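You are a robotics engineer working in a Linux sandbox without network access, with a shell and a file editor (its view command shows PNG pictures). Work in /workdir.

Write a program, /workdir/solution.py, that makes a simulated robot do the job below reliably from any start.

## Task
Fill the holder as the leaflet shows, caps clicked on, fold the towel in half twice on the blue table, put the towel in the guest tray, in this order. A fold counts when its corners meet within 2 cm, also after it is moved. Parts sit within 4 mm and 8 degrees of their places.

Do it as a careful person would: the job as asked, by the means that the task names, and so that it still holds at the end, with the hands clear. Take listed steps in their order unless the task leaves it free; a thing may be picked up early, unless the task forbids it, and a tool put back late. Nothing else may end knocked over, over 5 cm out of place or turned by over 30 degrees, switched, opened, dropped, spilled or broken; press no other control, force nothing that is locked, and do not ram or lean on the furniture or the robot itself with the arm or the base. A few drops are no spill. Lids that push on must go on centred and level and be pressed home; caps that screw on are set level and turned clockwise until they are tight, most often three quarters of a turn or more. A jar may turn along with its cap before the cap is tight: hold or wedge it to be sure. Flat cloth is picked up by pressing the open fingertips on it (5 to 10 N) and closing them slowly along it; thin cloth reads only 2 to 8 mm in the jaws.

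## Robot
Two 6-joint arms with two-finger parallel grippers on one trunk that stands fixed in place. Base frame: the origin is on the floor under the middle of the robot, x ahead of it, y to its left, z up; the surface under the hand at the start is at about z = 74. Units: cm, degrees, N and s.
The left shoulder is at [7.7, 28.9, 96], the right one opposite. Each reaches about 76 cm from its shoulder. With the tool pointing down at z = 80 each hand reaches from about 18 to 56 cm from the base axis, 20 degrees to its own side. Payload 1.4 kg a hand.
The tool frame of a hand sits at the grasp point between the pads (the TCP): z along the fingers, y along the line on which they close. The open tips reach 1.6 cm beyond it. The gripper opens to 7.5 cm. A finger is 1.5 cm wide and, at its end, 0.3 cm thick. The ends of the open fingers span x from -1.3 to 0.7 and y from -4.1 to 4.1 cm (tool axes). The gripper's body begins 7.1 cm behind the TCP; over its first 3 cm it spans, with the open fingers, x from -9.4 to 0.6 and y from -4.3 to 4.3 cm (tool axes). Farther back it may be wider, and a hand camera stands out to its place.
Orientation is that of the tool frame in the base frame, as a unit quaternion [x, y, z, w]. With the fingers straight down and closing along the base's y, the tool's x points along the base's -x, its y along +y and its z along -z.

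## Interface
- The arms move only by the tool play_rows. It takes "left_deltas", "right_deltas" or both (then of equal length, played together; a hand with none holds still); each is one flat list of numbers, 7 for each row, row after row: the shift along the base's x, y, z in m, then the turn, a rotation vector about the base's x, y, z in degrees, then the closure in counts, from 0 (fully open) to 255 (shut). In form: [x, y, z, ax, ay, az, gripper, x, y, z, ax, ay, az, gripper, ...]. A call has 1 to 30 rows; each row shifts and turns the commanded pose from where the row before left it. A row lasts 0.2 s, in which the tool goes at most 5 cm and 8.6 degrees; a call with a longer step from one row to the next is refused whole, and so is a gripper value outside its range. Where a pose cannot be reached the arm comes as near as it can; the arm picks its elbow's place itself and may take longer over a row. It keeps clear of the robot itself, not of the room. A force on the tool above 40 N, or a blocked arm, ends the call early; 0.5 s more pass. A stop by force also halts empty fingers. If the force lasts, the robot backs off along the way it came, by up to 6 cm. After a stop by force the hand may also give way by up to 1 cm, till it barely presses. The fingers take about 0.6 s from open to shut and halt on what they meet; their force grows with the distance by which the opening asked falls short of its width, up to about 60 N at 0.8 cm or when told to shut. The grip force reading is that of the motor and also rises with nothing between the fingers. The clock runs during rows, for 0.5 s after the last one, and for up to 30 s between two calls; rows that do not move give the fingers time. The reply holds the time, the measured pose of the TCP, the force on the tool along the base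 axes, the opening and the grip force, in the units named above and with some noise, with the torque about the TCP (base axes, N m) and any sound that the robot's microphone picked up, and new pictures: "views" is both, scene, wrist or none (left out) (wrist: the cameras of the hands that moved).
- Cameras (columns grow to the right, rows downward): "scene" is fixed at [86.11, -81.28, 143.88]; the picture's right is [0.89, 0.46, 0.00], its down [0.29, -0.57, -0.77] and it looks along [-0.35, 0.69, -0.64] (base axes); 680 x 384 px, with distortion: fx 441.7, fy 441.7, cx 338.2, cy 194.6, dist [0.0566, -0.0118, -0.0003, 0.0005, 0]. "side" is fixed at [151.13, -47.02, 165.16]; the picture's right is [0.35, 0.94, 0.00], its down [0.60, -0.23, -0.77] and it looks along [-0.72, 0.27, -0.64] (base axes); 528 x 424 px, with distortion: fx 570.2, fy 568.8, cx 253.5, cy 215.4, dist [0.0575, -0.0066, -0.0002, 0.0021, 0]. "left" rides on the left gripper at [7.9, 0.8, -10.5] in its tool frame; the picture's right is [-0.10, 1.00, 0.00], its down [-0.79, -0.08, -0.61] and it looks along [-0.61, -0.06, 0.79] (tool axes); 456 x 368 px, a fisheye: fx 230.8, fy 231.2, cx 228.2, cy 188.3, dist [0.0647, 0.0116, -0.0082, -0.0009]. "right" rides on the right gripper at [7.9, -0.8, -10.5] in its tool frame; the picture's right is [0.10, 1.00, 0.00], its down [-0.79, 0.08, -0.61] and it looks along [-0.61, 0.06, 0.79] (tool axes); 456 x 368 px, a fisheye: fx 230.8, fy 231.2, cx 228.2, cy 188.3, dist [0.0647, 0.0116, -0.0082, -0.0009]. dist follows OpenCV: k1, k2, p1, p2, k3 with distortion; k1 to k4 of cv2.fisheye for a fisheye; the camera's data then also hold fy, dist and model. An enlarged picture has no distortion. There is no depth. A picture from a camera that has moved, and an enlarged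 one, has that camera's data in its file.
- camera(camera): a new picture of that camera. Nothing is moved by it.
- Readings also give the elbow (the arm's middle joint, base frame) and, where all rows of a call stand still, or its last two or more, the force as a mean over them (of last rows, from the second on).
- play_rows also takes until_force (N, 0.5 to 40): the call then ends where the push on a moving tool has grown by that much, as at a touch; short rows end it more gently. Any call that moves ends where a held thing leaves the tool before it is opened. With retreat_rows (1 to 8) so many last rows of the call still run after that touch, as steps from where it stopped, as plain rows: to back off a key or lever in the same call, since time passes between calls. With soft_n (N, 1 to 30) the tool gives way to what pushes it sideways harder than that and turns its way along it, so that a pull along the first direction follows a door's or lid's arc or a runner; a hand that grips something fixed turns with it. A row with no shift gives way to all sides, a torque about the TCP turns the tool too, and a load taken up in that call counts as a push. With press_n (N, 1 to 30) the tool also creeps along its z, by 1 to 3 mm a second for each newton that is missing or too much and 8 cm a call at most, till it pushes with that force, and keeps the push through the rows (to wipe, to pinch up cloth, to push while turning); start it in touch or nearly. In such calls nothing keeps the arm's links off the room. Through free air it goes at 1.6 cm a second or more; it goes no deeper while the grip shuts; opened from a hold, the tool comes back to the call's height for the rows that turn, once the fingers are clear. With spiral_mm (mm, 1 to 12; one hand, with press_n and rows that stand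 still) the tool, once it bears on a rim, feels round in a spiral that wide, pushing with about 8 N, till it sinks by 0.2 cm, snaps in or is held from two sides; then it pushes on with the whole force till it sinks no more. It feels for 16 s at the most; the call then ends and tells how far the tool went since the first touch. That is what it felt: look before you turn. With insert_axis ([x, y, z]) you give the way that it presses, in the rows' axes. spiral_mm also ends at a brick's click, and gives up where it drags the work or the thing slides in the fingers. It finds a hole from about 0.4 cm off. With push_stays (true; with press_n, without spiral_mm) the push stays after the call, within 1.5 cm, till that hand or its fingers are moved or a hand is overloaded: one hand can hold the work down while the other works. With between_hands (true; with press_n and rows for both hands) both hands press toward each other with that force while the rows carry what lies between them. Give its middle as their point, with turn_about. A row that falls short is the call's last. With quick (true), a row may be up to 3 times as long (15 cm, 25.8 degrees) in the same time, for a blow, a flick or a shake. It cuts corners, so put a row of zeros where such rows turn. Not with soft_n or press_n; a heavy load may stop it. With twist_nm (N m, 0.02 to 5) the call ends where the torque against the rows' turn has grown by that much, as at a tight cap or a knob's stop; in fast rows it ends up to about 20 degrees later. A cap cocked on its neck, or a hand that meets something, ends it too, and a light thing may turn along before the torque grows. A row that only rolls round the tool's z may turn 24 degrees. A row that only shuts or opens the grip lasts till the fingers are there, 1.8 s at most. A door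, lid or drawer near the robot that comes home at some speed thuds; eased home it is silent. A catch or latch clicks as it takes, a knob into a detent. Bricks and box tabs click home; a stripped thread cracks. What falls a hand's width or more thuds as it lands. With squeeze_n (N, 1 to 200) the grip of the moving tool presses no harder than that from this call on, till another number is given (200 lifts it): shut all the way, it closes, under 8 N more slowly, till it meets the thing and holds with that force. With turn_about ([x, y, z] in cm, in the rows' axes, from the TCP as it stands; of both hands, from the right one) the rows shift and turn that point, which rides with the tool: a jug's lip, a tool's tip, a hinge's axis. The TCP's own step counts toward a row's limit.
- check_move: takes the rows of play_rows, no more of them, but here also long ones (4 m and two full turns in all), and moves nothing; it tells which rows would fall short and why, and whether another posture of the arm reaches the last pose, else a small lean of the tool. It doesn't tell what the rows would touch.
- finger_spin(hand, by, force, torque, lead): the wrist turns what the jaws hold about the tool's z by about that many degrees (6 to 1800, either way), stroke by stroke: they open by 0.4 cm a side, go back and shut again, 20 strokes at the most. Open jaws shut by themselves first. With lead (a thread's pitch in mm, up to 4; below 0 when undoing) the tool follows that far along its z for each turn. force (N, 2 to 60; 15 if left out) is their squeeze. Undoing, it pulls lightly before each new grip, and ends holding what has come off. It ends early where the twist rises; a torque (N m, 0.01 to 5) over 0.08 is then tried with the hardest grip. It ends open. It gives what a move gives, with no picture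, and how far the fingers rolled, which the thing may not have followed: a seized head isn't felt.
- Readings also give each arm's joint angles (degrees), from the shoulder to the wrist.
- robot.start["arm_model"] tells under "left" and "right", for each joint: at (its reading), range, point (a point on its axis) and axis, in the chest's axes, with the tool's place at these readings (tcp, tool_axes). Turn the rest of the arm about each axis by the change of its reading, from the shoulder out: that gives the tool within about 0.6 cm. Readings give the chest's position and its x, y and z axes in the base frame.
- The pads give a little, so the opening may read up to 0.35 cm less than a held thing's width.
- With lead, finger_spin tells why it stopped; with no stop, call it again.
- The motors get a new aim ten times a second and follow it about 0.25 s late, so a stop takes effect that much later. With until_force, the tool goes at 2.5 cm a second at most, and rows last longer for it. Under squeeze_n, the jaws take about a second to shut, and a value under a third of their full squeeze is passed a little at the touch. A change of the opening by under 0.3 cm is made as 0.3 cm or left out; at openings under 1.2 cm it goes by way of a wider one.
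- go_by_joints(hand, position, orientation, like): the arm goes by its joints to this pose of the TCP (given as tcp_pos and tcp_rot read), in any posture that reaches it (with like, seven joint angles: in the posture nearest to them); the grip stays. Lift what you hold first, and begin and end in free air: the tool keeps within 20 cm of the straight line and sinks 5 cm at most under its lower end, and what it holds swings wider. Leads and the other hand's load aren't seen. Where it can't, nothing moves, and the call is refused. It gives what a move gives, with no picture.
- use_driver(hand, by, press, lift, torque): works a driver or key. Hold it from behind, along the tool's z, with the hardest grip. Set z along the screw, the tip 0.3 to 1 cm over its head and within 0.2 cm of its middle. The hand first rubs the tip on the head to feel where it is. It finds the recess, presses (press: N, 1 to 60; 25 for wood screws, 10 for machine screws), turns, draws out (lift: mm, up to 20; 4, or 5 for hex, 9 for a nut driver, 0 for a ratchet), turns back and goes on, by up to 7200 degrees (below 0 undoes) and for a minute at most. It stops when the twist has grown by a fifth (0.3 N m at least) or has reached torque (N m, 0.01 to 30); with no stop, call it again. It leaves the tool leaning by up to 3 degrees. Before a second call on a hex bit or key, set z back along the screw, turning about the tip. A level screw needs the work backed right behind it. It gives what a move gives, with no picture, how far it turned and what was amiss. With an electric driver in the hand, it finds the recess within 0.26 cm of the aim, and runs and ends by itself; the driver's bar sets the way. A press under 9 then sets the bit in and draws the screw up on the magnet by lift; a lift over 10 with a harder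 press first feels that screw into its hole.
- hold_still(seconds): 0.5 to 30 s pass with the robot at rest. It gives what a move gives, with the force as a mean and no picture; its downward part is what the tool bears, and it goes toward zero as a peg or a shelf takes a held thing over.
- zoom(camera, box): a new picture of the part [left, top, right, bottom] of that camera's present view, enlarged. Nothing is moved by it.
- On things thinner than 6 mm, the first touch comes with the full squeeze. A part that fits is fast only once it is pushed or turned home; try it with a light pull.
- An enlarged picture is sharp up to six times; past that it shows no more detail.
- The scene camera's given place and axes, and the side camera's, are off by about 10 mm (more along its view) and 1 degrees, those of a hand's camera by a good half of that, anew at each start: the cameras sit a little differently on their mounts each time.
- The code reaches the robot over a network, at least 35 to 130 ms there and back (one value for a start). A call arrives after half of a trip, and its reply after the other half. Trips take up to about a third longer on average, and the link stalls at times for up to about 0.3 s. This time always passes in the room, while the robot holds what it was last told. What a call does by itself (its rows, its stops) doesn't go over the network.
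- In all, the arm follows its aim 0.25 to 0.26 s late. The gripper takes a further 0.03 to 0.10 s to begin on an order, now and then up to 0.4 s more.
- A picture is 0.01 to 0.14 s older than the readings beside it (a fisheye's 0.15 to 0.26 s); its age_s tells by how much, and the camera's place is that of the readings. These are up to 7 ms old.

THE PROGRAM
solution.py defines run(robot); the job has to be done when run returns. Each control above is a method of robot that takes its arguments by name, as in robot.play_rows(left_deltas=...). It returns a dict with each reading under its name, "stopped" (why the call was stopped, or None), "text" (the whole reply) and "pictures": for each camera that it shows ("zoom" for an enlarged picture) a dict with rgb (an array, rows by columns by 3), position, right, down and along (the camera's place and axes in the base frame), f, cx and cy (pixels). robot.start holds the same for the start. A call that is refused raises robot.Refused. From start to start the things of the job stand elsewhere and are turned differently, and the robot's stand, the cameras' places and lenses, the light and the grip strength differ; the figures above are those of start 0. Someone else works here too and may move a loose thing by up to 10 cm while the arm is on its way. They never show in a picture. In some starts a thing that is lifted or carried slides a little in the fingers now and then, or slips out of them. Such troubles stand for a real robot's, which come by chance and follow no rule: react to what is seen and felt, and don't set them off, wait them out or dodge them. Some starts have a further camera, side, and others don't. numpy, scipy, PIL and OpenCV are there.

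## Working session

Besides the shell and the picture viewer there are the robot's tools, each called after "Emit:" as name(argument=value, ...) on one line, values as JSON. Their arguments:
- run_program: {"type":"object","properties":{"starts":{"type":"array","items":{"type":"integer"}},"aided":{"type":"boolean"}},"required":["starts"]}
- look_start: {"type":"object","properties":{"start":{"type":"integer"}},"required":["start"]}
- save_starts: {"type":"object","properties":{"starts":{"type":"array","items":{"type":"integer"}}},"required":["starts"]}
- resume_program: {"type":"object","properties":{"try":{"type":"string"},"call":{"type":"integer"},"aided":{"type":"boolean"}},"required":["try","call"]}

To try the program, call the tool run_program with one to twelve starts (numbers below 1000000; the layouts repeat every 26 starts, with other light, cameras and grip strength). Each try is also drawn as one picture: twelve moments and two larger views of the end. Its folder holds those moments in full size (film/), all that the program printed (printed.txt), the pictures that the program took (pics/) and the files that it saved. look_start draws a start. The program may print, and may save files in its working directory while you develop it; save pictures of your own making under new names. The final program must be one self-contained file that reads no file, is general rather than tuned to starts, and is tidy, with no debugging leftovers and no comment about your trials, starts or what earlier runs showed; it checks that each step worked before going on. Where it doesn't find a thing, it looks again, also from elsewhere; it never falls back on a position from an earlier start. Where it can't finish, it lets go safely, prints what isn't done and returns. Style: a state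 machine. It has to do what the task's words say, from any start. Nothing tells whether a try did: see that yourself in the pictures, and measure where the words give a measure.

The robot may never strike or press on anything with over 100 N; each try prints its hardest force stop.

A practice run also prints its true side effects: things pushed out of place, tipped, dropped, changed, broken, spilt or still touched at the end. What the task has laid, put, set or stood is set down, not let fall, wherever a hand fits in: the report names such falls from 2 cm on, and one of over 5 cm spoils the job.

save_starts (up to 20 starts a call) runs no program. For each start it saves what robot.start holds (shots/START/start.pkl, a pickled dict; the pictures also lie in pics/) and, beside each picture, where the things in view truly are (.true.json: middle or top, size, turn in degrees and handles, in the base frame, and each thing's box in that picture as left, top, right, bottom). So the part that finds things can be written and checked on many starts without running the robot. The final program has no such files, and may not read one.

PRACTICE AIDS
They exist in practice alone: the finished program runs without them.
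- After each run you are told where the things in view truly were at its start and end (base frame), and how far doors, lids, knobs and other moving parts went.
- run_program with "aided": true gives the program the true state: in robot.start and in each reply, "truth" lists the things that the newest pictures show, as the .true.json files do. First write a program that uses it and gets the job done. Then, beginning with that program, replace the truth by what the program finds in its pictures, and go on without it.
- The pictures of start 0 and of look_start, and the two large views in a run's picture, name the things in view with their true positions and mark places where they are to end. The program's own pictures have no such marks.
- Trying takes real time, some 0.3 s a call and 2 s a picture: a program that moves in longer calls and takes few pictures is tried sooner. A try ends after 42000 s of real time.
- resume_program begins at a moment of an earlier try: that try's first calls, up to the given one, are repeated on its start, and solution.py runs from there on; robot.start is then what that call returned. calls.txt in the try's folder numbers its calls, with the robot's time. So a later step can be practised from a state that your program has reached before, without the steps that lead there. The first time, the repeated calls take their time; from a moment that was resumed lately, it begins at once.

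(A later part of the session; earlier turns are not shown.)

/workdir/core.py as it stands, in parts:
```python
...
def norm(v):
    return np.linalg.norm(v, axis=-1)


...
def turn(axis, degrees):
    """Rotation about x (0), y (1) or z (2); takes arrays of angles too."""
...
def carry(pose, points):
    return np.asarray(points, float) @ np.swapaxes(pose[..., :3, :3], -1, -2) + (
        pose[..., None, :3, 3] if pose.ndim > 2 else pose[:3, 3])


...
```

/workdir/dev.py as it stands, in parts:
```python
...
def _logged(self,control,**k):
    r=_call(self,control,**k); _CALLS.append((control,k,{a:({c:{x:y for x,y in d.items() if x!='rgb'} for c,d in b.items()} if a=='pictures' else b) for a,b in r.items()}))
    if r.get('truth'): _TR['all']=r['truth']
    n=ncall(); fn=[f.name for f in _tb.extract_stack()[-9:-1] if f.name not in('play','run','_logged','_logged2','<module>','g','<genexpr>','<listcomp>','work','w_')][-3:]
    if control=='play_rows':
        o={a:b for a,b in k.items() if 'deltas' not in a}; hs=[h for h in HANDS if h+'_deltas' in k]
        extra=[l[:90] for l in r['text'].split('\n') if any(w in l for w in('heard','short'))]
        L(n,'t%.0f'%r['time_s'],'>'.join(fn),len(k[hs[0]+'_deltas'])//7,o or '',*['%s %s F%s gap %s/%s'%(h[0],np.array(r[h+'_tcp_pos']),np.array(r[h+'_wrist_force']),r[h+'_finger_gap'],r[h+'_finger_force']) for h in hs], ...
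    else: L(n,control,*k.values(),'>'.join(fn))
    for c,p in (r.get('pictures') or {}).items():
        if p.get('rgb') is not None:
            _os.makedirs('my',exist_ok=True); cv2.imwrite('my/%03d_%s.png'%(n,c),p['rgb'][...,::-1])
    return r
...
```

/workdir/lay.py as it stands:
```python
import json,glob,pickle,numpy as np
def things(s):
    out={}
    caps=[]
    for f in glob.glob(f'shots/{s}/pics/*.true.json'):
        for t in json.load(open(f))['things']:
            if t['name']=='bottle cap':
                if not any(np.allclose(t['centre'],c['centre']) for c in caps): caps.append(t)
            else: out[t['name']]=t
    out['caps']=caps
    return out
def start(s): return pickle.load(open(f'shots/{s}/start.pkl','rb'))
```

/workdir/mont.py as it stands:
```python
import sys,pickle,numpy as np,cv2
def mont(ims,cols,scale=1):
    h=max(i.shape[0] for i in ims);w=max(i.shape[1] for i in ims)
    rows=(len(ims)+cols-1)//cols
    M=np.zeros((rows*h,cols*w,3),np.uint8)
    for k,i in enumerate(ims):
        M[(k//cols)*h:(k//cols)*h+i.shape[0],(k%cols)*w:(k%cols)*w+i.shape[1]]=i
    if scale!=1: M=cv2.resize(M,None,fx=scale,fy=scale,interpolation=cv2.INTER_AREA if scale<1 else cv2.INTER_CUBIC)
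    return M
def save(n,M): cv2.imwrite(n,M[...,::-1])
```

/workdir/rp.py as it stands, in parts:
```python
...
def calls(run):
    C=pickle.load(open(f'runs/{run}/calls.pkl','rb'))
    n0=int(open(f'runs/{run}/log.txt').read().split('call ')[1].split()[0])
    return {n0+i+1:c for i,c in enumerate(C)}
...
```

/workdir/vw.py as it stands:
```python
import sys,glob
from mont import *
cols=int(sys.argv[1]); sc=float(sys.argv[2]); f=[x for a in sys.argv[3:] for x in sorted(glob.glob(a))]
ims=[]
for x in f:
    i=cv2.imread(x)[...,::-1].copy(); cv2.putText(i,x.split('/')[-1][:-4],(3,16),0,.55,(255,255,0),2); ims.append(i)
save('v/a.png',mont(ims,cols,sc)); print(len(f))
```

View /workdir/v/a.png

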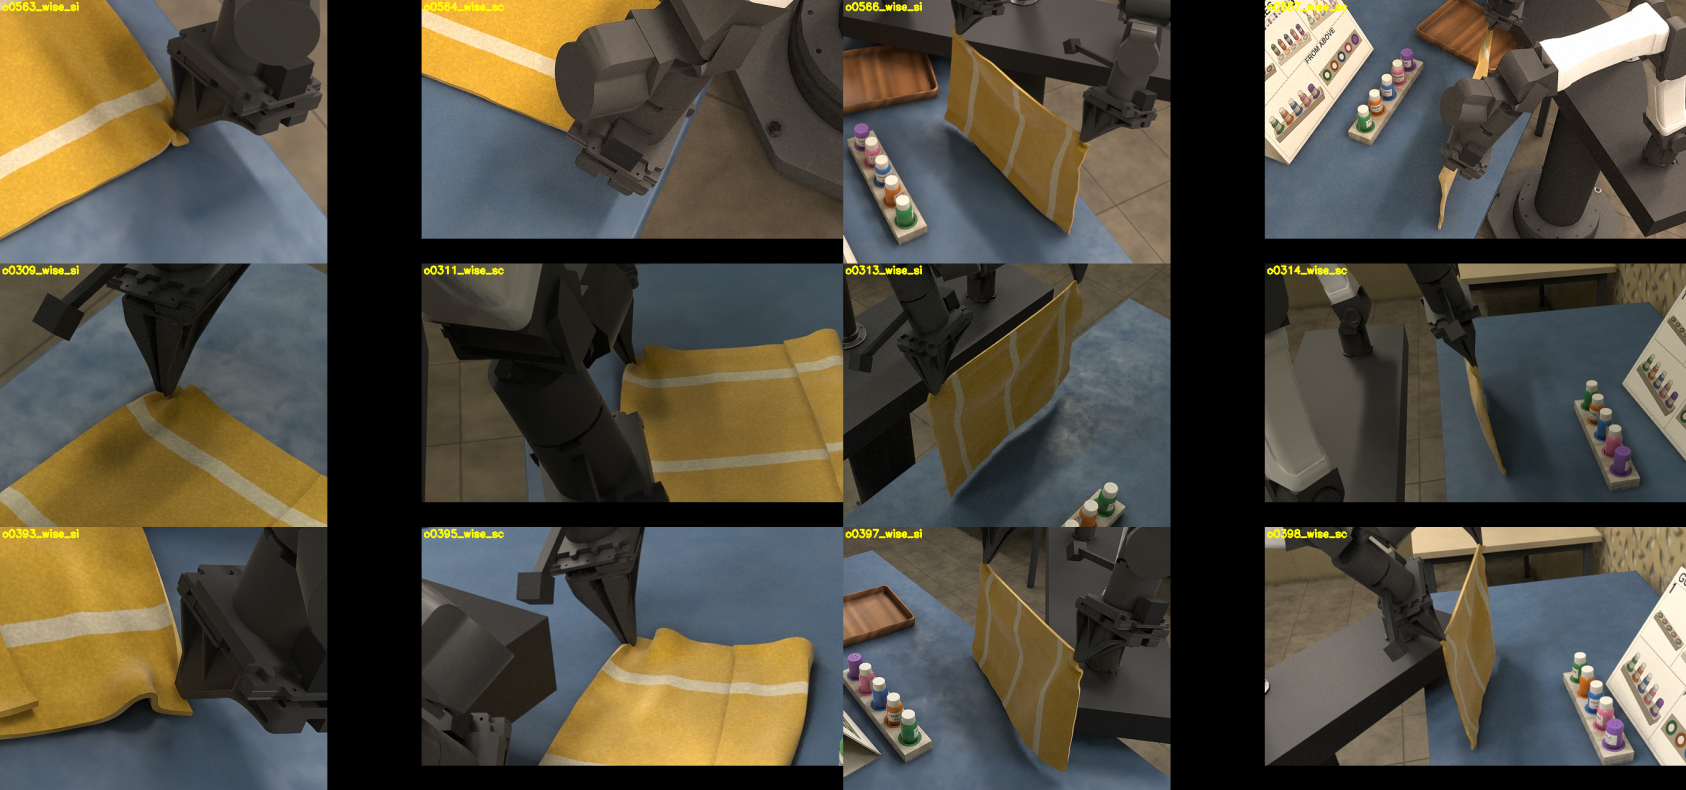

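```bash
cd /workdir && python vw.py 4 0.8 'runs/060_start138/o057[1]_wise*' 'runs/060_start138/my/57[45]_[lr]*'  'runs/060_start138/o0587*' 'runs/060_start131/o0318*' 'runs/060_start131/my/32[12]_[lr]*' 'runs/060_start131/o0331*' 'runs/060_start134/o0402*' 'runs/060_start134/my/40[56]_[lr]*' 'runs/060_start134/o0415*'; ./lw 060_start138 565 576 200 | grep -v zoom
```

```text
12
566 t963 fold_lengthwise>sweep>sweep 13  l [ 51.71  24.49 100.72] F[-0.2 -0.4 -0.6] gap 0.15/42.7 r [ 31.15  -4.6  101.44] F[0.6 1.4 0. ] gap 0.25/39.0 
569 t964 fold_lengthwise>stretch>widen 2  l [ 51.94  24.59 101.13] F[-1.1  0.2 -0.9] gap 0.15/42.2 r [ 30.92  -4.97 101.7 ] F[ 0.8  1.9 -0.1] gap 0.25/39.8 
570 t966 fold_lengthwise>stretch>widen 2  l [ 52.05  24.8  101.02] F[-0.5 -2.2 -0.2] gap 0.15/41.7 r [ 30.84  -5.11 101.74] F[1.8 0.8 1.4] gap 0.25/39.6 
      stretch ## 36.4 z [ 75.7  75.   99.3 101.2]
571 t970 follow>sweep>sweep 20  l [58.61 19.11 83.32] F[ 2.9 -0.6  0.3] gap 0.15/41.6 r [ 37.94 -10.12  83.9 ] F[ 0.7  1.2 -0.6] gap 0.25/39.5 
574 camera left fold_lengthwise>fold_lengthwise>look
      lower ## score 0.92 moved [-1.2  1.4 -7. ] {1: [2.0, -1.2, 0.3]}
575 camera right fold_lengthwise>fold_lengthwise>look
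      lower ## score 0.94 moved [-1.9  0.4 -3. ] {0: [1.9, 0.3, 0.3]}
576 t972 follow>sweep>sweep 4  l [55.01 20.79 82.56] F[-1.7 -0.1  0.3] gap 0.15/41.3 r [34.22 -8.32 82.96] F[ 1.2  1.8 -0.1] gap 0.25/39.8 
```

View /workdir/v/a.png

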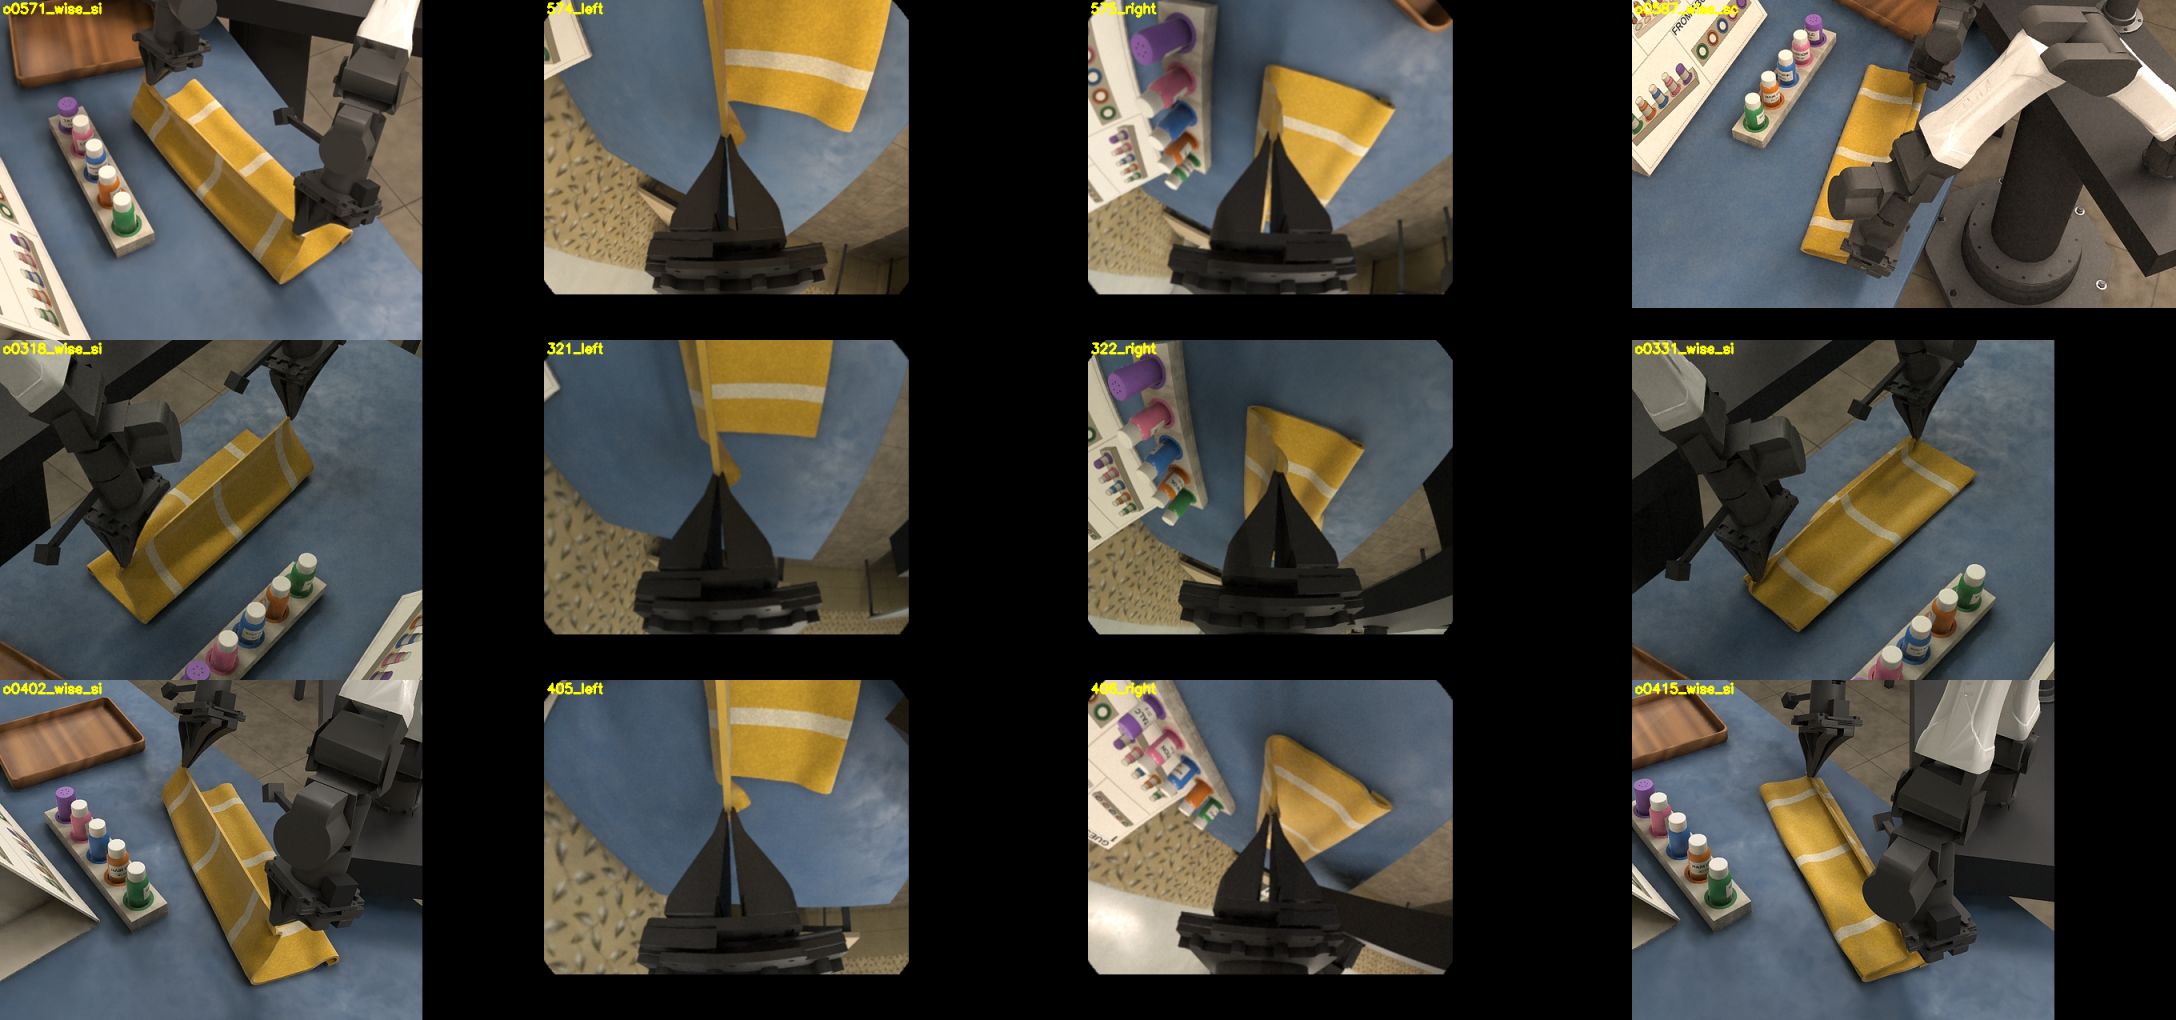

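```bash
cd /workdir && grep -E "^==|TROUBLE|  way " runs/060_start130/log.txt | cut -c1-150 | grep -v "== choose\|== pick" | head -40
```

```text
== survey call 0 real 0
   way talc right slant 60.0 [47.52  0.  ] [21.69  0.  ] cost 7.7 final True at [44.6  12.16 74.  ] to [70.9  -4.19 74.8 ]
== put call 37 real 66
   way lotion right slant 54.5 [41.82  0.  ] [26.16  0.  ] cost 7.3 final True at [32.1  -6.65 74.  ] to [66.87 -0.11 74.8 ]
== put call 58 real 102
   way body wash left slant 50.0 [-5.08  0.  ] [-24.6   0. ] cost 6.5 final True at [39.29 27.04 74.  ] to [62.92  3.94 74.8 ]
== put call 79 real 143
   way hair oil left slant 30.0 [-24.33   0.  ] [-22.56   0.  ] cost 5.9 final True at [37.23 15.88 74.  ] to [58.93  8.01 74.8 ]
== put call 99 real 178
   way shampoo left slant -12.0 [-58.32   0.  ] [90.  0.] cost 6.9 final True at [21.72  4.54 74.  ] to [54.92 11.91 74.8 ]
== put call 119 real 214
   way cap right slant 50.0 [54.58  0.  ] [26.01  0.  ] cost 7.4 final True at [31.61  6.   74.  ] to [67.05 -0.21 81.  ]
== put call 141 real 266
   way cap left slant 45.0 [-33.64   0.  ] [-24.54   0.  ] cost 6.0 final True at [46.1   3.32 74.  ] to [63.2   3.88 81.  ]
== put call 166 real 338
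   way cap left slant 30.0 [-35.19   0.  ] [-22.64   0.  ] cost 5.2 final True at [31.74 20.54 74.  ] to [59.28  7.78 81.  ]
== put call 188 real 393
   TROUBLE the cap does not snap onto the hair oil
== recover call 208 real 482
== replan call 209 real 484
== put call 210 real 485
   TROUBLE the cap does not snap onto the hair oil
== recover call 219 real 509
== replan call 220 real 511
== put call 221 real 512
   way cap right slant 50.0 [159.72   0.  ] [35.3  0. ] cost 8.7 final True at [21.09 10.84 74.  ] to [59.3   7.74 81.  ]
   TROUBLE the right arm stopped: stopped in row 6 (right hand): the held thing left the tool; the commanded pose is now the measured one
== recover call 239 real 555
   way cap left slant 30.0 [-53.63   0.  ] [-22.67   0.  ] cost 5.2 final True at [35.12 -9.55 74.  ] to [59.3   7.74 81.  ]
   TROUBLE the cap is not as it was seen before
== recover call 243 real 569
   way cap right slant 135.0 [110.15 180.  ] [66.04 90.  ] cost 16.7 final False at [35.11 -9.51 74.  ] to [30. 24. 74.]
== put call 254 real 607
   way cap left slant 54.5 [67.96 90.  ] [-22.67   0.  ] cost 7.3 final True at [30.25 24.76 74.  ] to [59.3   7.74 81.  ]
== put call 273 real 648
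   TROUBLE the left arm stopped: stopped in row 10 (left hand): the held thing left the tool; the commanded pose is now the measured one
== recover call 274 real 653
   way cap right slant 50.0 [159.53   0.  ] [35.3  0. ] cost 8.7 final True at [21.11 10.48 74.  ] to [59.3   7.74 81.  ]
== put call 285 real 675
   TROUBLE the cap does not snap onto the hair oil
```

```bash
cd /workdir && cat > q6.py <<'E'
from rp import *
run,name=sys.argv[1:3]; C=calls(run); last=None
for n,c in C.items():
    for t in c[2].get('truth') or []:
        if name in t['name']:
            k=np.r_[t['centre'],t['tilt']/8]
            if last is None or norm(k-last)>.35: print(n,t['centre'],t['tilt'],end=' | ')
            last=k
E
python q6.py 060_start130 'hair oil'; echo; python q6.py 060_start148 shampoo; echo; ./lw 060_start130 188 209 170
```

```text
1 [37.7, 16.0, 77.6] 0 | 98 [37.5, 16.2, 87.4] 1 | 100 [59.1, 7.8, 87.7] 0 | 102 [59.1, 8.1, 81.8] 0 | 104 [59.1, 8.0, 80.4] 0 | 105 [59.2, 7.9, 79.0] 0 | 198 [59.1, 7.9, 78.5] 5 | 201 [58.8, 7.8, 78.6] 8 | 202 [59.2, 7.9, 78.5] 3 | 203 [59.3, 7.9, 78.4] 0 | 207 [57.8, 7.9, 78.6] 33 | 208 [55.8, 8.0, 78.0] 90 | 218 [56.1, 8.2, 78.3] 70 | 219 [55.5, 7.9, 78.0] 90 | 293 [55.7, 7.8, 78.2] 82 | 294 [55.5, 8.0, 78.0] 90 | 304 [55.6, 7.8, 78.2] 82 | 305 [55.4, 8.0, 78.0] 90 | 333 [55.6, 8.3, 78.2] 80 | 334 [55.3, 8.7, 77.9] 91 | 344 [55.6, 8.6, 78.2] 80 | 345 [55.3, 8.7, 77.9] 91 | 372 [55.5, 8.5, 78.1] 84 | 373 [55.3, 8.7, 77.9] 91 | 
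1 [40.0, 35.9, 77.6] 0 | 98 [39.7, 35.9, 87.4] 1 | 100 [47.3, 19.2, 87.9] 0 | 102 [47.3, 19.0, 81.8] 0 | 104 [47.4, 19.2, 80.4] 0 | 105 [47.4, 19.2, 79.0] 0 | 107 [47.6, 19.1, 78.4] 0 | 472 [47.5, 19.0, 78.5] 3 | 532 [48.2, 18.3, 78.8] 20 | 
188 camera left pick_up>check_load>look
      check_load [0.59 0.   1.91] foot [31.35 20.65 84.04] [('bottle cap', [31.8, 20.6, 85.0], 0)]
== put call 188 real 393
189 t282 bring>travel 12  l [59.62  7.87 87.2 ] F[-1.7  0.7  0.1] gap 2.39/40.8 
190 camera left bring>check_load>look
      check_load [0.59 0.   1.91] foot [59.54  8.02 85.03] [('bottle cap', [59.9, 8.0, 85.8], 0)]
191 t284 press_cap>fit_in>approach 5  l [59.19  7.88 85.95] F[-1.7  0.8 -0.8] gap 2.39/40.7 
192 camera left press_cap>fit_in>look
193 t286 press_cap>fit_in>approach 5  l [59.44  7.57 84.99] F[-2.6  1.2 -0.6] gap 2.39/40.5 
194 t288 fit_in>feel_round>line 6  l [59.9   7.49 84.34] F[0.4 0.1 3.7] gap 2.39/40.5 
195 t290 fit_in>feel_round>pass_by 6  l [59.91  7.25 84.31] F[0.  0.4 3. ] gap 2.39/40.5 
196 t292 fit_in>feel_round>pass_by 6  l [60.36  7.4  84.27] F[-1.2  0.2  1.4] gap 2.39/40.5 
197 t293 fit_in>feel_round>pass_by 6  l [60.42  8.   84.33] F[-0.5  0.7  2.3] gap 2.39/40.8 
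198 t295 fit_in>feel_round>pass_by 6  l [59.77  7.67 84.47] F[ 3.5 -2.   2.4] gap 2.39/41.0 
199 t297 fit_in>feel_round>pass_by 6  l [59.93  6.75 84.45] F[1.5 0.2 3.4] gap 2.39/40.4 
200 t299 fit_in>feel_round>pass_by 6  l [60.46  7.52 83.48] F[-1.8  0.4  0.3] gap 2.39/40.3 
201 t300 press_cap>fit_in>line 3  l [60.14  7.66 83.66] F[ 3.3 -0.6  1.3] gap 2.39/40.5 
202 t302 put>press_cap>push 9  l [60.36  7.69 83.12] F[-0.2  0.8  6.9] gap 2.39/40.0 
203 t304 put>press_cap>push 4  l [60.48  7.75 82.89] F[ 2.4 -1.1 11.8] gap 2.38/40.0 
204 t305 put>press_cap>push 4  l [60.36  7.76 82.6 ] F[ 2.3 -0.6 16.5] gap 2.38/40.1 
205 t306 put>press_cap>push 4  l [60.17  7.81 82.34] F[ 1.5 -0.3 20.2] gap 2.38/40.7 
206 t308 put>press_cap>push 4  l [59.97  7.78 81.72] F[ 4.  -0.5 24.2] gap 2.39/40.6 
207 t309 put>press_cap>push 4  l [59.47  7.42 78.18] F[11.9 -3.7 17.8] gap 2.4/41.8 
208 t316 put>press_cap>push 30  l [60.01  7.74 83.12] F[-1.   0.7 -0.2] gap 2.4/41.0 
   TROUBLE the cap does not snap onto the hair oil
== recover call 208 real 482
209 t317 recover>rise>line 2  l [59.99  7.79 86.12] F[ 0.9 -0.6 -1. ] gap 2.4/41.4 
== replan call 209 real 484
```

```bash
cd /workdir && cat > q7.py <<'E'
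from rp import *
run,name,a,b=sys.argv[1:5]; C=calls(run)
for n in range(int(a),int(b)+1):
    T=C[n][2].get('truth') or []
    B=[t for t in T if name in t['name']]
    if not B: continue
    B=B[0]; caps=[t for t in T if 'cap' in t['name'] and norm((np.array(t['centre'])-B['centre'])[:2])<3]
    print(n,B['centre'],B['tilt'],[((np.array(t['centre'])-B['centre']).round(1).tolist(),t['tilt']) for t in caps])
E
python q7.py 060_start130 'hair oil' 189 207
cat > q8.py <<'E'
# statistics of the offset at first touch of caps and bottles, and strokes needed
from rp import *
import re
for r in sorted(glob.glob('runs/05[678]_*')+glob.glob('runs/06*')):
    run=r[5:]
    try: C=calls(run)
    except Exception: continue
    L=open(r+'/log.txt').read().split('\n'); out=[]
    for i,l in enumerate(L):
        if '  way ' in l: w=l
        if 'press_cap>fit_in>approach' in l and any('feel_round>line' in x for x in L[i+1:i+3]):
            n=int(l.split()[0]); k=0
            for x in L[i+3:]:
                if 'pass_by' in x: k+=1
                else: break
            hd=float(re.findall(r'\[\s*([-\d.]+)',w)[1]); T=C[n][2].get('truth') or []
            cap=[np.array(t['centre']) for t in T if 'cap' in t['name'] and t['centre'][2]>82.5]
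            B=[np.array(t['centre']) for t in T if 'mini' in t['name'] and cap and norm((np.array(t['centre'])-cap[0])[:2])<3]
            if B: out.append('%s%d:%s'%(w.split()[2][0],k,str(carry(turn(2,-hd),cap[0]-B[0])[:2].round(1).tolist()).replace(' ','')))
    print(run,*out)
E
python q8.py
```

```text
189 [59.4, 7.8, 78.4] 0 [([0.5, 0.2, 7.4], 0)]
190 [59.4, 7.8, 78.4] 0 [([0.5, 0.2, 7.4], 0)]
191 [59.4, 7.8, 78.4] 0 [([-0.1, 0.0, 6.1], 0)]
192 [59.4, 7.8, 78.4] 0 [([-0.1, 0.0, 6.1], 0)]
193 [59.4, 7.8, 78.4] 0 [([0.3, 0.0, 5.1], 0)]
194 [59.4, 7.8, 78.4] 0 [([0.7, -0.3, 4.5], 2)]
195 [59.5, 7.8, 78.4] 0 [([0.8, -0.3, 4.5], 2)]
196 [59.4, 7.8, 78.4] 0 [([1.3, -0.2, 4.5], 1)]
197 [59.4, 8.0, 78.5] 2 [([1.3, -0.1, 4.5], 2)]
198 [59.1, 7.9, 78.5] 5 [([0.9, -0.3, 4.5], 2)]
199 [59.2, 7.6, 78.5] 4 [([1.1, -0.6, 4.5], 2)]
200 [59.0, 7.8, 78.5] 5 [([1.8, 0.0, 3.5], 1)]
201 [58.8, 7.8, 78.6] 8 [([1.6, 0.0, 3.5], 1)]
202 [59.2, 7.9, 78.5] 3 [([1.8, 0.0, 3.5], 1)]
203 [59.3, 7.9, 78.4] 0 [([1.9, 0.1, 3.4], 0)]
204 [59.3, 7.9, 78.4] 0 [([1.9, 0.1, 3.4], 0)]
205 [59.3, 7.9, 78.4] 0 [([1.9, 0.1, 3.4], 2)]
206 [59.2, 7.9, 78.4] 0 [([2.0, 0.1, 3.4], 4)]
207 [57.8, 7.9, 78.6] 33 []
056_start52 r0:[-0.2,-0.0] l0:[-0.0,-0.1] l0:[-0.3,-0.1] l6:[-0.4,-0.0]
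056_start53 r0:[-0.1,-0.1] l0:[-0.4,-0.0] l0:[-0.1,0.0] l0:[-0.1,0.1]
056_start54 l0:[-0.2,-0.1] l0:[-0.4,-0.1] l0:[-0.3,0.1] l0:[-0.2,-0.1]
056_start56 l0:[-0.2,0.0] l0:[-0.2,-0.1] l1:[-0.3,-0.1] l1:[-0.2,-0.0]
056_start57 r1:[-0.2,-0.1] r0:[-0.1,-0.1] l2:[-0.2,-0.1] l0:[-0.2,-0.1]
056_start59 l1:[-0.1,-0.1] l0:[0.0,-0.1] l5:[-0.1,-0.1] l6:[0.3,0.3] l6:[1.0,0.1] l6:[0.5,0.5] l6:[-1.0,-0.1] l6:[-0.8,-0.0] l6:[-0.7,-0.5] l6:[-0.9,0.0] l6:[-0.9,0.0] l0:[-0.3,-0.2]
056_start60 r4:[-0.0,-0.1] l0:[-0.2,-0.1] l1:[-0.3,-0.1] l0:[-0.2,-0.2]
056_start64 r0:[-0.1,-0.3] r0:[-0.1,-0.1] r0:[-0.2,-0.1] l0:[0.1,-0.2]
056_start66 l2:[-0.4,-0.1] l0:[-0.2,-0.1] l0:[-0.3,0.0] l0:[-0.1,-0.0]
056_start70 l1:[-0.2,-0.2] l0:[-0.3,0.1] l0:[-0.3,-0.2] l0:[-0.2,0.0]
056_start71 r0:[-0.4,-0.1] l0:[-0.3,-0.1] l0:[0.0,0.0] l1:[-0.4,-0.0]
056_start76 l0:[-0.1,-0.1] l0:[-0.2,0.1] l0:[-0.1,0.1] l0:[-0.2,-0.0]
057_start100 r1:[-0.1,-0.1] l1:[-0.4,-0.0] l1:[-0.2,-0.1] l1:[-0.3,0.1]
057_start81
057_start84 r1:[-0.0,-0.1] r0:[-0.1,0.0] r0:[-0.3,-0.1] l2:[-0.5,-0.2]
057_start87 l1:[-0.3,0.1] l0:[-0.4,0.1] l1:[-0.2,0.0]
057_start88 r0:[-0.2,0.1] l0:[-0.5,-0.2] l0:[-0.4,0.0] l0:[-0.1,-0.0]
057_start89 l1:[-0.4,-0.0] l0:[-0.4,-0.0] l2:[-0.1,0.0] l6:[-0.4,0.0]
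057_start91 r0:[-0.1,-0.2] l0:[-0.2,-0.0] l0:[-0.4,0.0] l0:[-0.3,-0.1]
057_start93 l1:[-0.1,-0.2] l0:[0.1,-0.1] l0:[-0.1,-0.1] l0:[-0.5,0.1]
057_start94 l6:[-0.1,-0.3] l0:[0.1,0.0] l0:[0.1,-0.2] l0:[-0.1,-0.2] l0:[-0.2,-0.1]
057_start95 l0:[-0.0,0.1] l0:[-0.1,-0.1] l4:[-0.3,0.1] l6:[-0.0,0.1] l6:[-0.1,0.3] l2:[-0.2,-0.4]
057_start98 r0:[-0.3,-0.1] l0:[-0.2,-0.0] l0:[0.0,0.0] l1:[-0.2,-0.2]
057_start99 r0:[-0.2,-0.2] l1:[-0.7,-0.3] l1:[-0.4,-0.3] l1:[-0.4,-0.2]
058_start104 r6:[-0.2,-0.2] r6:[0.3,0.1] r4:[0.5,-0.4] r1:[-0.2,-0.1] l0:[-0.2,0.0] l0:[-0.3,-0.0] l2:[-0.2,0.1]
058_start105 r0:[-0.1,-0.2] l1:[-0.5,-0.2] l1:[-0.3,-0.1] l1:[-0.7,-0.2]
058_start106 l0:[-0.4,-0.0] l0:[-0.2,-0.0] l0:[-0.5,-0.1] l0:[-0.3,-0.0]
058_start107 r1:[-0.1,-0.3] l1:[-0.3,-0.2] l0:[-0.2,-0.0] l0:[-0.2,-0.1]
058_start109 r1:[0.0,0.0] r0:[-0.0,-0.1] l1:[-0.2,-0.2] l1:[-0.3,-0.2]
058_start110 r0:[-0.4,-0.1] r0:[-0.0,-0.1] r0:[-0.3,-0.1] l1:[-1.1,-0.1]
058_start112 r0:[-0.0,-0.1] l1:[-0.4,0.0] l1:[-0.0,-0.1] l1:[-0.2,-0.2]
058_start115 l0:[-0.4,-0.1] l0:[-0.3,-0.1] l6:[-0.4,0.1] l6:[-0.5,0.4] l4:[-0.3,-0.1] l6:[-0.5,0.3] l5:[-0.4,0.4]
058_start118
058_start121 l0:[-0.4,-0.1] l0:[-0.4,-0.0] l0:[-0.2,-0.1] l0:[-0.1,0.0]
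058_start122 l0:[-0.1,-0.2] l0:[-0.5,-0.1] l0:[-0.4,0.1] l0:[-0.0,-0.2]
058_start127 l0:[-0.0,-0.1] l0:[-0.2,-0.1] l0:[-0.6,0.0] l1:[-0.4,0.0]
060_start128 l0:[-0.3,0.0] l0:[-0.3,0.0] l0:[-0.2,0.1] l0:[-0.2,-0.0]
060_start130 r1:[-0.0,-0.1] l0:[-0.1,0.2] l6:[0.3,0.1]
060_start131 r0:[-0.4,-0.0] l0:[-0.4,0.0] l1:[-0.3,-0.0] l0:[-0.1,-0.0]
060_start134 l0:[0.0,0.0] l0:[-0.1,-0.1] l0:[-0.1,-0.1] l1:[-0.2,-0.1]
060_start137 l1:[-0.2,-0.1] l0:[-0.3,-0.1] l0:[-0.2,-0.0] l1:[-0.3,0.1]
060_start138 r0:[-0.2,-0.1] l1:[-0.1,-0.1] l1:[-0.2,-0.2] l0:[0.2,-0.3]
060_start139 l0:[-0.2,-0.1] l0:[-0.3,-0.4] l0:[-0.1,-0.3] l0:[-0.1,-0.1]
060_start142 r0:[-0.2,0.0] r0:[-0.3,0.1] l1:[0.1,-0.0] r0:[-0.4,-0.1]
060_start144 l1:[-0.2,-0.2] l0:[-0.2,0.0] l0:[-0.3,0.0] l0:[-0.2,-0.0]
060_start146 l0:[-0.3,-0.1] l0:[-0.1,-0.0] l0:[-0.4,-0.1] l0:[-0.3,-0.0]
060_start148 l0:[-0.2,-0.1] l0:[-0.0,-0.1] l0:[-0.3,-0.0] l0:[-0.2,0.0]
060_start149 r0:[-0.2,-0.0] l0:[-0.3,-0.1] l1:[-0.5,0.2] l1:[-0.3,-0.3]
```

```bash
cd /workdir && cat > q8.py <<'E'
from rp import *
import re
ok=[];bad=[];tr=[]
for r in sorted(glob.glob('runs/05[678]_*')+glob.glob('runs/06*')):
    run=r[5:]
    try: C=calls(run)
    except Exception: continue
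    L=open(r+'/log.txt').read().split('\n')
    for i,l in enumerate(L):
        if '  way ' in l: w=l
        if sys.argv[1]+'>fit_in>approach' in l and any('feel_round>line' in x for x in L[i+1:i+3]):
            n=int(l.split()[0]); k=0
            for x in L[i+3:]:
                if 'pass_by' in x: k+=1
                else: break
            hd=float(re.findall(r'\[\s*([-\d.]+)',w)[1]); h='left' if ' left ' in w else 'right'; sl=float(w.split('slant ')[1].split()[0])
            res=np.array([float(x) for x in re.findall(r'[-\d.]+',L[i+1])[:3]])
            E=lambda m:(carry(turn(2,-hd),np.array(C[m][2][h+'_tcp_pos'])-C[n][2][h+'_tcp_pos']+res)+[-.22,0,0])[:2].round(1)
            snap_=any('snap' in str(C[m][2].get('heard')) for m in range(n,min(n+k+10,max(C))))
            pushed=any('push' in x or 'seat_bottle>line' in x for x in L[i+3+k:i+6+k])
            if pushed: (ok if snap_ or 'seat' in sys.argv[1] else bad).append(np.r_[E(n+1+k),E(n+2+k)])
            if k>=4: print(run[-7:],n,h[0],sl,'P'*pushed+'S'*snap_,*[str(E(m).tolist()).replace(' ','') for m in range(n,n+2+k)])
ok=np.array(ok); print(len(ok),ok.mean(0),ok.std(0),np.sort(norm(ok[:,:2]))[-8:],np.sort(norm(ok[:,2:]))[-8:]); print(np.array(bad))
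E
python q8.py press_cap; python q8.py seat_bottle
```

```text
start52 264 l -12.0 PS [-0.2,0.0] [-0.3,-0.1] [-0.4,-0.6] [-0.0,-0.3] [-0.5,0.4] [-1.2,-0.6] [-0.4,-1.4] [0.5,0.1]
start59 191 l -22.0 P [-0.1,-0.1] [-0.4,0.2] [-0.4,0.1] [-0.3,0.5] [-0.7,1.1] [-1.1,0.2] [-0.3,-1.0]
start59 208 l -22.0  [-0.3,-0.0] [0.0,0.4] [-0.2,0.8] [-0.2,0.1] [0.3,-0.0] [0.3,1.0] [-0.8,1.4] [-0.8,-0.1]
start59 220 l -22.0  [-0.1,0.0] [-0.3,0.3] [-0.6,0.8] [-0.6,0.1] [0.1,-0.2] [0.0,0.9] [-1.0,1.2] [-1.1,-0.2]
start59 232 l -22.0  [-0.2,-0.0] [-0.1,0.2] [-0.4,0.7] [-0.6,0.2] [0.1,0.1] [0.1,0.9] [-0.7,1.0] [-0.7,-0.2]
start59 263 l -22.0  [-0.2,0.1] [-0.4,-0.2] [-0.3,-0.8] [0.0,-0.3] [-0.4,-0.1] [-1.0,-0.8] [-0.3,-1.5] [0.4,-0.5]
start59 275 l -22.0  [-0.3,-0.2] [-0.4,-0.1] [-0.5,-0.6] [-0.1,-0.1] [-0.6,0.4] [-1.2,-0.6] [-0.3,-1.5] [0.4,-0.1]
start59 287 l -22.0 P [-0.2,-0.0] [-0.5,-0.1] [-0.3,-0.7] [-0.1,-0.1] [-0.7,0.4] [-1.1,-0.3] [-0.3,-1.0] [0.5,-0.0]
start59 306 l -22.0  [-0.4,0.0] [-0.1,-0.1] [-0.0,-0.8] [0.3,-0.1] [-0.2,0.4] [-0.8,-0.3] [0.1,-1.4] [0.8,-0.1]
start59 318 l -22.0 PS [-0.2,-0.2] [-0.3,-0.3] [-0.2,-0.5] [0.0,-0.1] [-0.5,0.4] [-1.0,-0.3] [-0.2,-1.3] [0.5,-0.1]
start60 153 r 30.0 PS [-0.2,0.0] [0.1,0.0] [0.3,-0.2] [0.3,0.0] [0.1,0.5] [-0.1,0.1]
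start89 211 l -22.0 PS [-0.3,0.0] [-0.3,0.0] [-0.3,-0.5] [-0.1,0.1] [-0.2,0.4] [-0.9,-0.2] [-0.4,-1.2] [0.6,0.0]
start94 165 l 52.5  [-0.3,-0.0] [0.2,0.1] [0.6,-0.2] [0.8,0.1] [0.4,0.7] [-0.2,-0.1] [0.7,-1.0] [1.1,0.3]
start95 186 l 10.0 PS [-0.2,0.2] [-0.1,0.0] [0.0,-0.3] [0.1,-0.1] [0.0,0.3] [-0.3,-0.1]
start95 212 l 0.0  [-0.2,0.1] [-0.2,0.1] [-0.1,-0.2] [-0.0,-0.1] [-0.2,0.3] [-0.4,-0.0] [-0.1,-0.6] [0.2,-0.1]
start95 224 l 0.0 S [-0.3,0.0] [-0.1,-0.0] [-0.0,-0.2] [-0.0,-0.1] [-0.2,0.4] [-0.4,0.1] [-0.0,-0.9] [0.1,-0.1]
tart104 152 r 50.0  [-0.4,-0.1] [0.0,-0.0] [0.4,-0.3] [0.7,0.2] [0.3,0.7] [-0.2,-0.1] [0.4,-0.9] [1.3,0.4]
tart104 164 r 50.0 P [-0.2,-0.1] [0.1,0.0] [0.4,-0.2] [0.7,0.3] [0.1,0.8] [-0.2,-0.2] [0.6,-0.9] [1.0,0.5]
tart104 182 r 50.0 P [-0.3,-0.2] [0.0,0.0] [0.2,-0.3] [0.5,0.4] [-0.1,1.1] [-0.7,-0.0]
tart115 190 l -12.0  [-0.2,0.0] [-0.3,0.3] [-0.4,0.0] [-0.1,0.2] [-0.6,1.3] [-1.1,0.4] [-0.4,-0.2] [0.2,0.4]
tart115 202 l -12.0  [-0.2,0.1] [-0.3,0.1] [-0.3,-0.0] [-0.1,0.2] [-0.6,0.8] [-1.1,0.3] [-0.3,-0.3] [0.1,0.2]
tart115 214 l -12.0 PS [-0.2,0.0] [-0.2,0.2] [-0.2,0.2] [0.1,0.3] [-0.6,1.0] [-1.1,0.2]
tart115 241 l -22.0  [-0.2,-0.1] [-0.4,-0.1] [-0.4,-0.4] [-0.1,-0.1] [-0.3,0.2] [-0.9,-0.3] [-0.2,-1.2] [0.2,-0.0]
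tart115 253 l -22.0 PS [-0.2,0.1] [-0.3,-0.2] [-0.2,-0.7] [-0.1,-0.1] [-0.4,0.2] [-0.8,-0.7] [-0.3,-1.3]
tart130 193 l 30.0 P [-0.1,-0.1] [0.4,-0.0] [0.5,-0.3] [0.9,0.0] [0.7,0.6] [0.2,0.1] [0.7,-0.7] [0.9,0.2]
180 [-0.01 -0.08  0.04 -0.  ] [0.17 0.17 0.12 0.08] [0.51 0.51 0.54 0.57 0.6  0.67 1.12 1.33] [0.3  0.3  0.32 0.32 0.32 0.36 0.58 0.6 ]
[[-0.3 -1.  -0.2  0.1]
 [ 0.5 -0.  -0.1  0.2]
 [ 1.   0.5  0.4  0.2]
 [-0.7 -0.   0.   0. ]
 [ 0.9  0.2  0.6  0.2]
 [-0.2 -0.1  0.1 -0.1]
 [-0.2 -0.  -0.   0. ]
 [-0.2  0.1 -0.1  0.1]
 [-0.2 -0.  -0.1  0. ]
 [-0.2 -0.   0.  -0.1]
 [-0.3 -0.  -0.1  0.1]]
start56 52 l 10.0  [-0.1,0.1] [-0.2,0.1] [-0.1,-0.1] [-0.0,0.0] [-0.2,0.4] [-0.3,0.1] [0.1,0.1] [0.3,0.7]
start56 64 l 10.0  [-0.2,-0.1] [-0.1,0.1] [0.0,-0.1] [0.1,0.3] [-0.2,0.7] [-0.3,0.5] [0.2,0.3] [0.3,0.7]
start56 99 l 10.0  [-0.3,-0.1] [-0.4,-0.0] [-0.2,-0.2] [-0.1,0.1] [-0.3,0.4] [-0.4,0.2] [0.0,0.1] [0.2,0.4]
start56 111 l 10.0  [-0.3,0.1] [-0.2,-0.0] [-0.1,-0.2] [-0.1,-0.1] [-0.3,0.2] [-0.4,-0.0] [0.1,-0.0] [0.3,0.3]
start56 123 l 10.0 P [-0.3,0.1] [-0.2,0.1] [-0.0,-0.0] [0.0,0.1] [-0.2,0.3] [-0.3,0.2] [0.3,-0.2]
start56 169 l 0.0  [-0.3,-0.0] [-0.2,0.0] [-0.3,-0.1] [-0.2,0.1] [-0.2,0.3] [-0.4,-0.1] [-0.3,-0.3] [-0.1,0.1]
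start56 181 l 0.0  [-0.2,-0.1] [-0.2,0.0] [-0.3,-0.1] [-0.1,0.1] [-0.1,0.3] [-0.4,-0.0] [-0.2,-0.2] [0.0,0.2]
start56 193 l 0.0 P [-0.3,0.0] [-0.2,0.1] [-0.3,-0.1] [-0.1,0.0] [-0.2,0.3] [-0.4,-0.1] [0.0,-0.3]
start64 42 r 50.0 P [-0.2,-0.1] [0.1,-0.4] [0.3,-0.9] [0.5,-0.4] [0.2,0.0] [-0.1,-0.4] [-0.0,-0.5]
start70 140 l 65.0  [-0.2,0.1] [0.4,0.2] [0.7,0.0] [0.9,0.4] [0.4,0.9] [-0.1,0.1] [0.8,-0.6] [1.6,0.4]
start70 152 l 65.0  [-0.3,0.1] [0.5,0.2] [0.8,-0.1] [1.0,0.4] [0.6,0.8] [0.0,-0.1] [0.8,-0.8] [1.5,0.3]
start70 164 l 65.0  [-0.2,-0.0] [0.5,0.3] [0.6,-0.1] [0.9,0.5] [0.4,0.9] [-0.1,0.1] [0.8,-0.7] [1.5,0.4]
start70 200 l -32.0 P [-0.2,0.0] [-0.4,-0.1] [-0.5,-0.3] [-0.3,-0.2] [-0.7,-0.0] [-1.2,-0.3] [-0.3,-0.4] [0.4,0.0]
start71 41 r 10.0 P [-0.2,-0.1] [-0.3,-0.0] [-0.3,-0.3] [-0.2,-0.1] [-0.2,0.2] [-0.3,0.0]
tart100 111 l 10.0 P [-0.4,-0.1] [-0.3,-0.1] [-0.1,-0.2] [0.1,0.0] [-0.2,0.4] [-0.2,-0.1]
start81 116 r 30.0  [-0.1,0.1] [-0.0,0.1] [-0.1,-0.2] [-0.0,0.1] [-0.1,0.7] [-0.1,0.4] [-0.1,-0.0] [0.0,0.2]
start81 128 r 30.0  [-0.1,-0.1] [-0.1,-0.0] [-0.1,-0.4] [-0.1,-0.2] [-0.1,0.4] [-0.1,0.1] [-0.1,-0.2] [-0.0,0.2]
start81 140 r 30.0  [0.0,0.1] [0.3,-0.1] [0.7,-0.3] [0.9,0.0] [0.7,0.4] [0.6,0.1] [1.0,-0.4] [1.2,0.3]
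start81 156 r 30.0  [-0.1,0.0] [0.5,-0.1] [0.9,-0.4] [0.9,-0.0] [0.7,0.3] [0.5,-0.2] [1.0,-0.7] [1.2,0.2]
start81 168 r 30.0  [-0.2,0.0] [-0.1,0.0] [-0.1,-0.3] [-0.0,0.0] [-0.1,0.2] [-0.2,-0.0] [-0.1,-0.4] [0.0,0.1]
start81 180 r 30.0  [-0.2,0.0] [0.4,0.0] [0.7,-0.2] [0.9,-0.0] [0.8,0.4] [0.5,0.0] [0.8,-0.5] [1.1,0.4]
start84 84 l 54.5 P [-0.2,-0.1] [0.5,-0.1] [0.7,-0.3] [1.0,0.1] [0.5,0.7] [0.1,-0.1] [0.2,-0.2] [0.0,-0.1]
start87 123 l 38.0  [-0.3,0.2] [0.2,0.0] [0.6,0.0] [0.8,0.2] [0.5,0.5] [0.2,-0.1] [0.7,-0.3] [1.2,0.6]
start93 123 l 10.0  [-0.3,-0.0] [-0.4,-0.1] [-0.4,-0.3] [-0.4,-0.1] [-0.3,0.4] [-0.4,0.1] [-0.2,-0.3] [0.3,-0.1]
start93 135 l 10.0 P [-0.3,-0.0] [-0.2,0.1] [-0.1,-0.2] [-0.1,-0.0] [-0.2,0.3] [-0.2,-0.3]
tart104 124 l -12.0 P [-0.2,0.2] [-0.3,-0.0] [-0.4,-0.1] [-0.2,-0.0] [-0.4,0.2] [-0.5,-0.0] [-0.4,-1.0] [0.4,-0.0]
tart105 41 l 54.5  [-0.2,0.1] [0.0,-0.0] [0.5,-0.3] [0.7,0.0] [0.2,0.6] [-0.2,-0.4] [0.6,-1.0] [0.4,-0.2]
tart105 73 l 50.0  [-0.3,-0.1] [0.3,0.1] [0.7,-0.0] [0.8,0.4] [0.4,0.9] [0.1,-0.2] [0.7,-0.8] [1.4,0.3]
tart106 81 l 30.0  [-0.3,0.1] [-0.0,0.4] [0.1,0.3] [0.2,0.4] [0.1,0.8] [-0.0,0.6] [0.3,0.2] [0.7,0.9]
tart106 93 l 30.0  [-0.3,0.1] [-0.1,0.1] [0.3,0.3] [0.3,0.4] [0.2,0.7] [-0.0,0.5] [0.5,0.1] [0.8,0.9]
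tart106 125 l 30.0 P [-0.1,-0.1] [-0.3,0.2] [0.1,0.3] [0.3,0.6] [0.1,0.8] [-0.2,0.6] [0.3,-0.2] [0.4,0.0]
tart115 122 l 10.0 P [-0.2,-0.0] [-0.1,0.0] [0.0,-0.3] [0.1,-0.1] [-0.1,0.2] [-0.1,-0.1]
tart122 110 l 0.0 P [-0.3,0.0] [-0.2,-0.0] [-0.2,-0.2] [-0.2,-0.0] [-0.3,0.3] [-0.4,0.0] [-0.1,-0.5]
tart122 135 l -32.0 P [-0.3,0.1] [-0.4,-0.1] [-0.5,-0.3] [-0.3,-0.2] [-0.6,0.1] [-1.1,-0.2] [-0.2,-0.3]
tart134 92 l 0.0  [-0.3,0.2] [-0.3,0.1] [-0.3,-0.1] [-0.1,0.2] [-0.2,0.3] [-0.5,-0.1] [-0.4,-0.3] [-0.0,0.0]
tart134 104 l 0.0  [-0.3,-0.0] [-0.2,-0.1] [-0.2,-0.2] [-0.0,-0.0] [-0.1,0.1] [-0.4,-0.1] [-0.4,-0.6] [-0.0,-0.2]
tart134 116 l 0.0 P [-0.3,0.0] [-0.2,-0.1] [-0.3,-0.2] [-0.1,-0.0] [-0.2,0.1] [-0.5,-0.2] [-0.3,-0.7] [0.3,0.3]
tart134 142 l 0.0  [-0.2,-0.1] [-0.3,0.0] [-0.3,-0.2] [-0.2,0.1] [-0.3,0.2] [-0.5,-0.1] [-0.3,-0.3] [-0.0,0.1]
tart146 78 r 65.0  [-0.0,0.0] [0.2,-0.1] [0.6,-0.4] [0.8,-0.0] [0.2,0.5] [-0.1,-0.1] [0.7,-0.8] [1.5,0.3]
tart148 124 l -32.0 P [-0.4,-0.0] [-0.4,-0.1] [-0.5,-0.4] [-0.3,-0.2] [-0.6,0.1] [-1.2,-0.3] [-0.2,-0.4]
tart149 41 r 10.0 P [-0.3,-0.1] [-0.4,-0.1] [-0.4,-0.4] [-0.3,-0.2] [-0.4,0.1] [-0.5,-0.3] [-0.1,-0.6] [0.1,0.0]
237 [-0.13 -0.03 -0.06 -0.01] [0.14 0.14 0.09 0.1 ] [0.42 0.42 0.45 0.5  0.51 0.61 0.73 0.78] [0.3  0.32 0.32 0.4  0.41 0.41 0.5  0.61]
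[]
```

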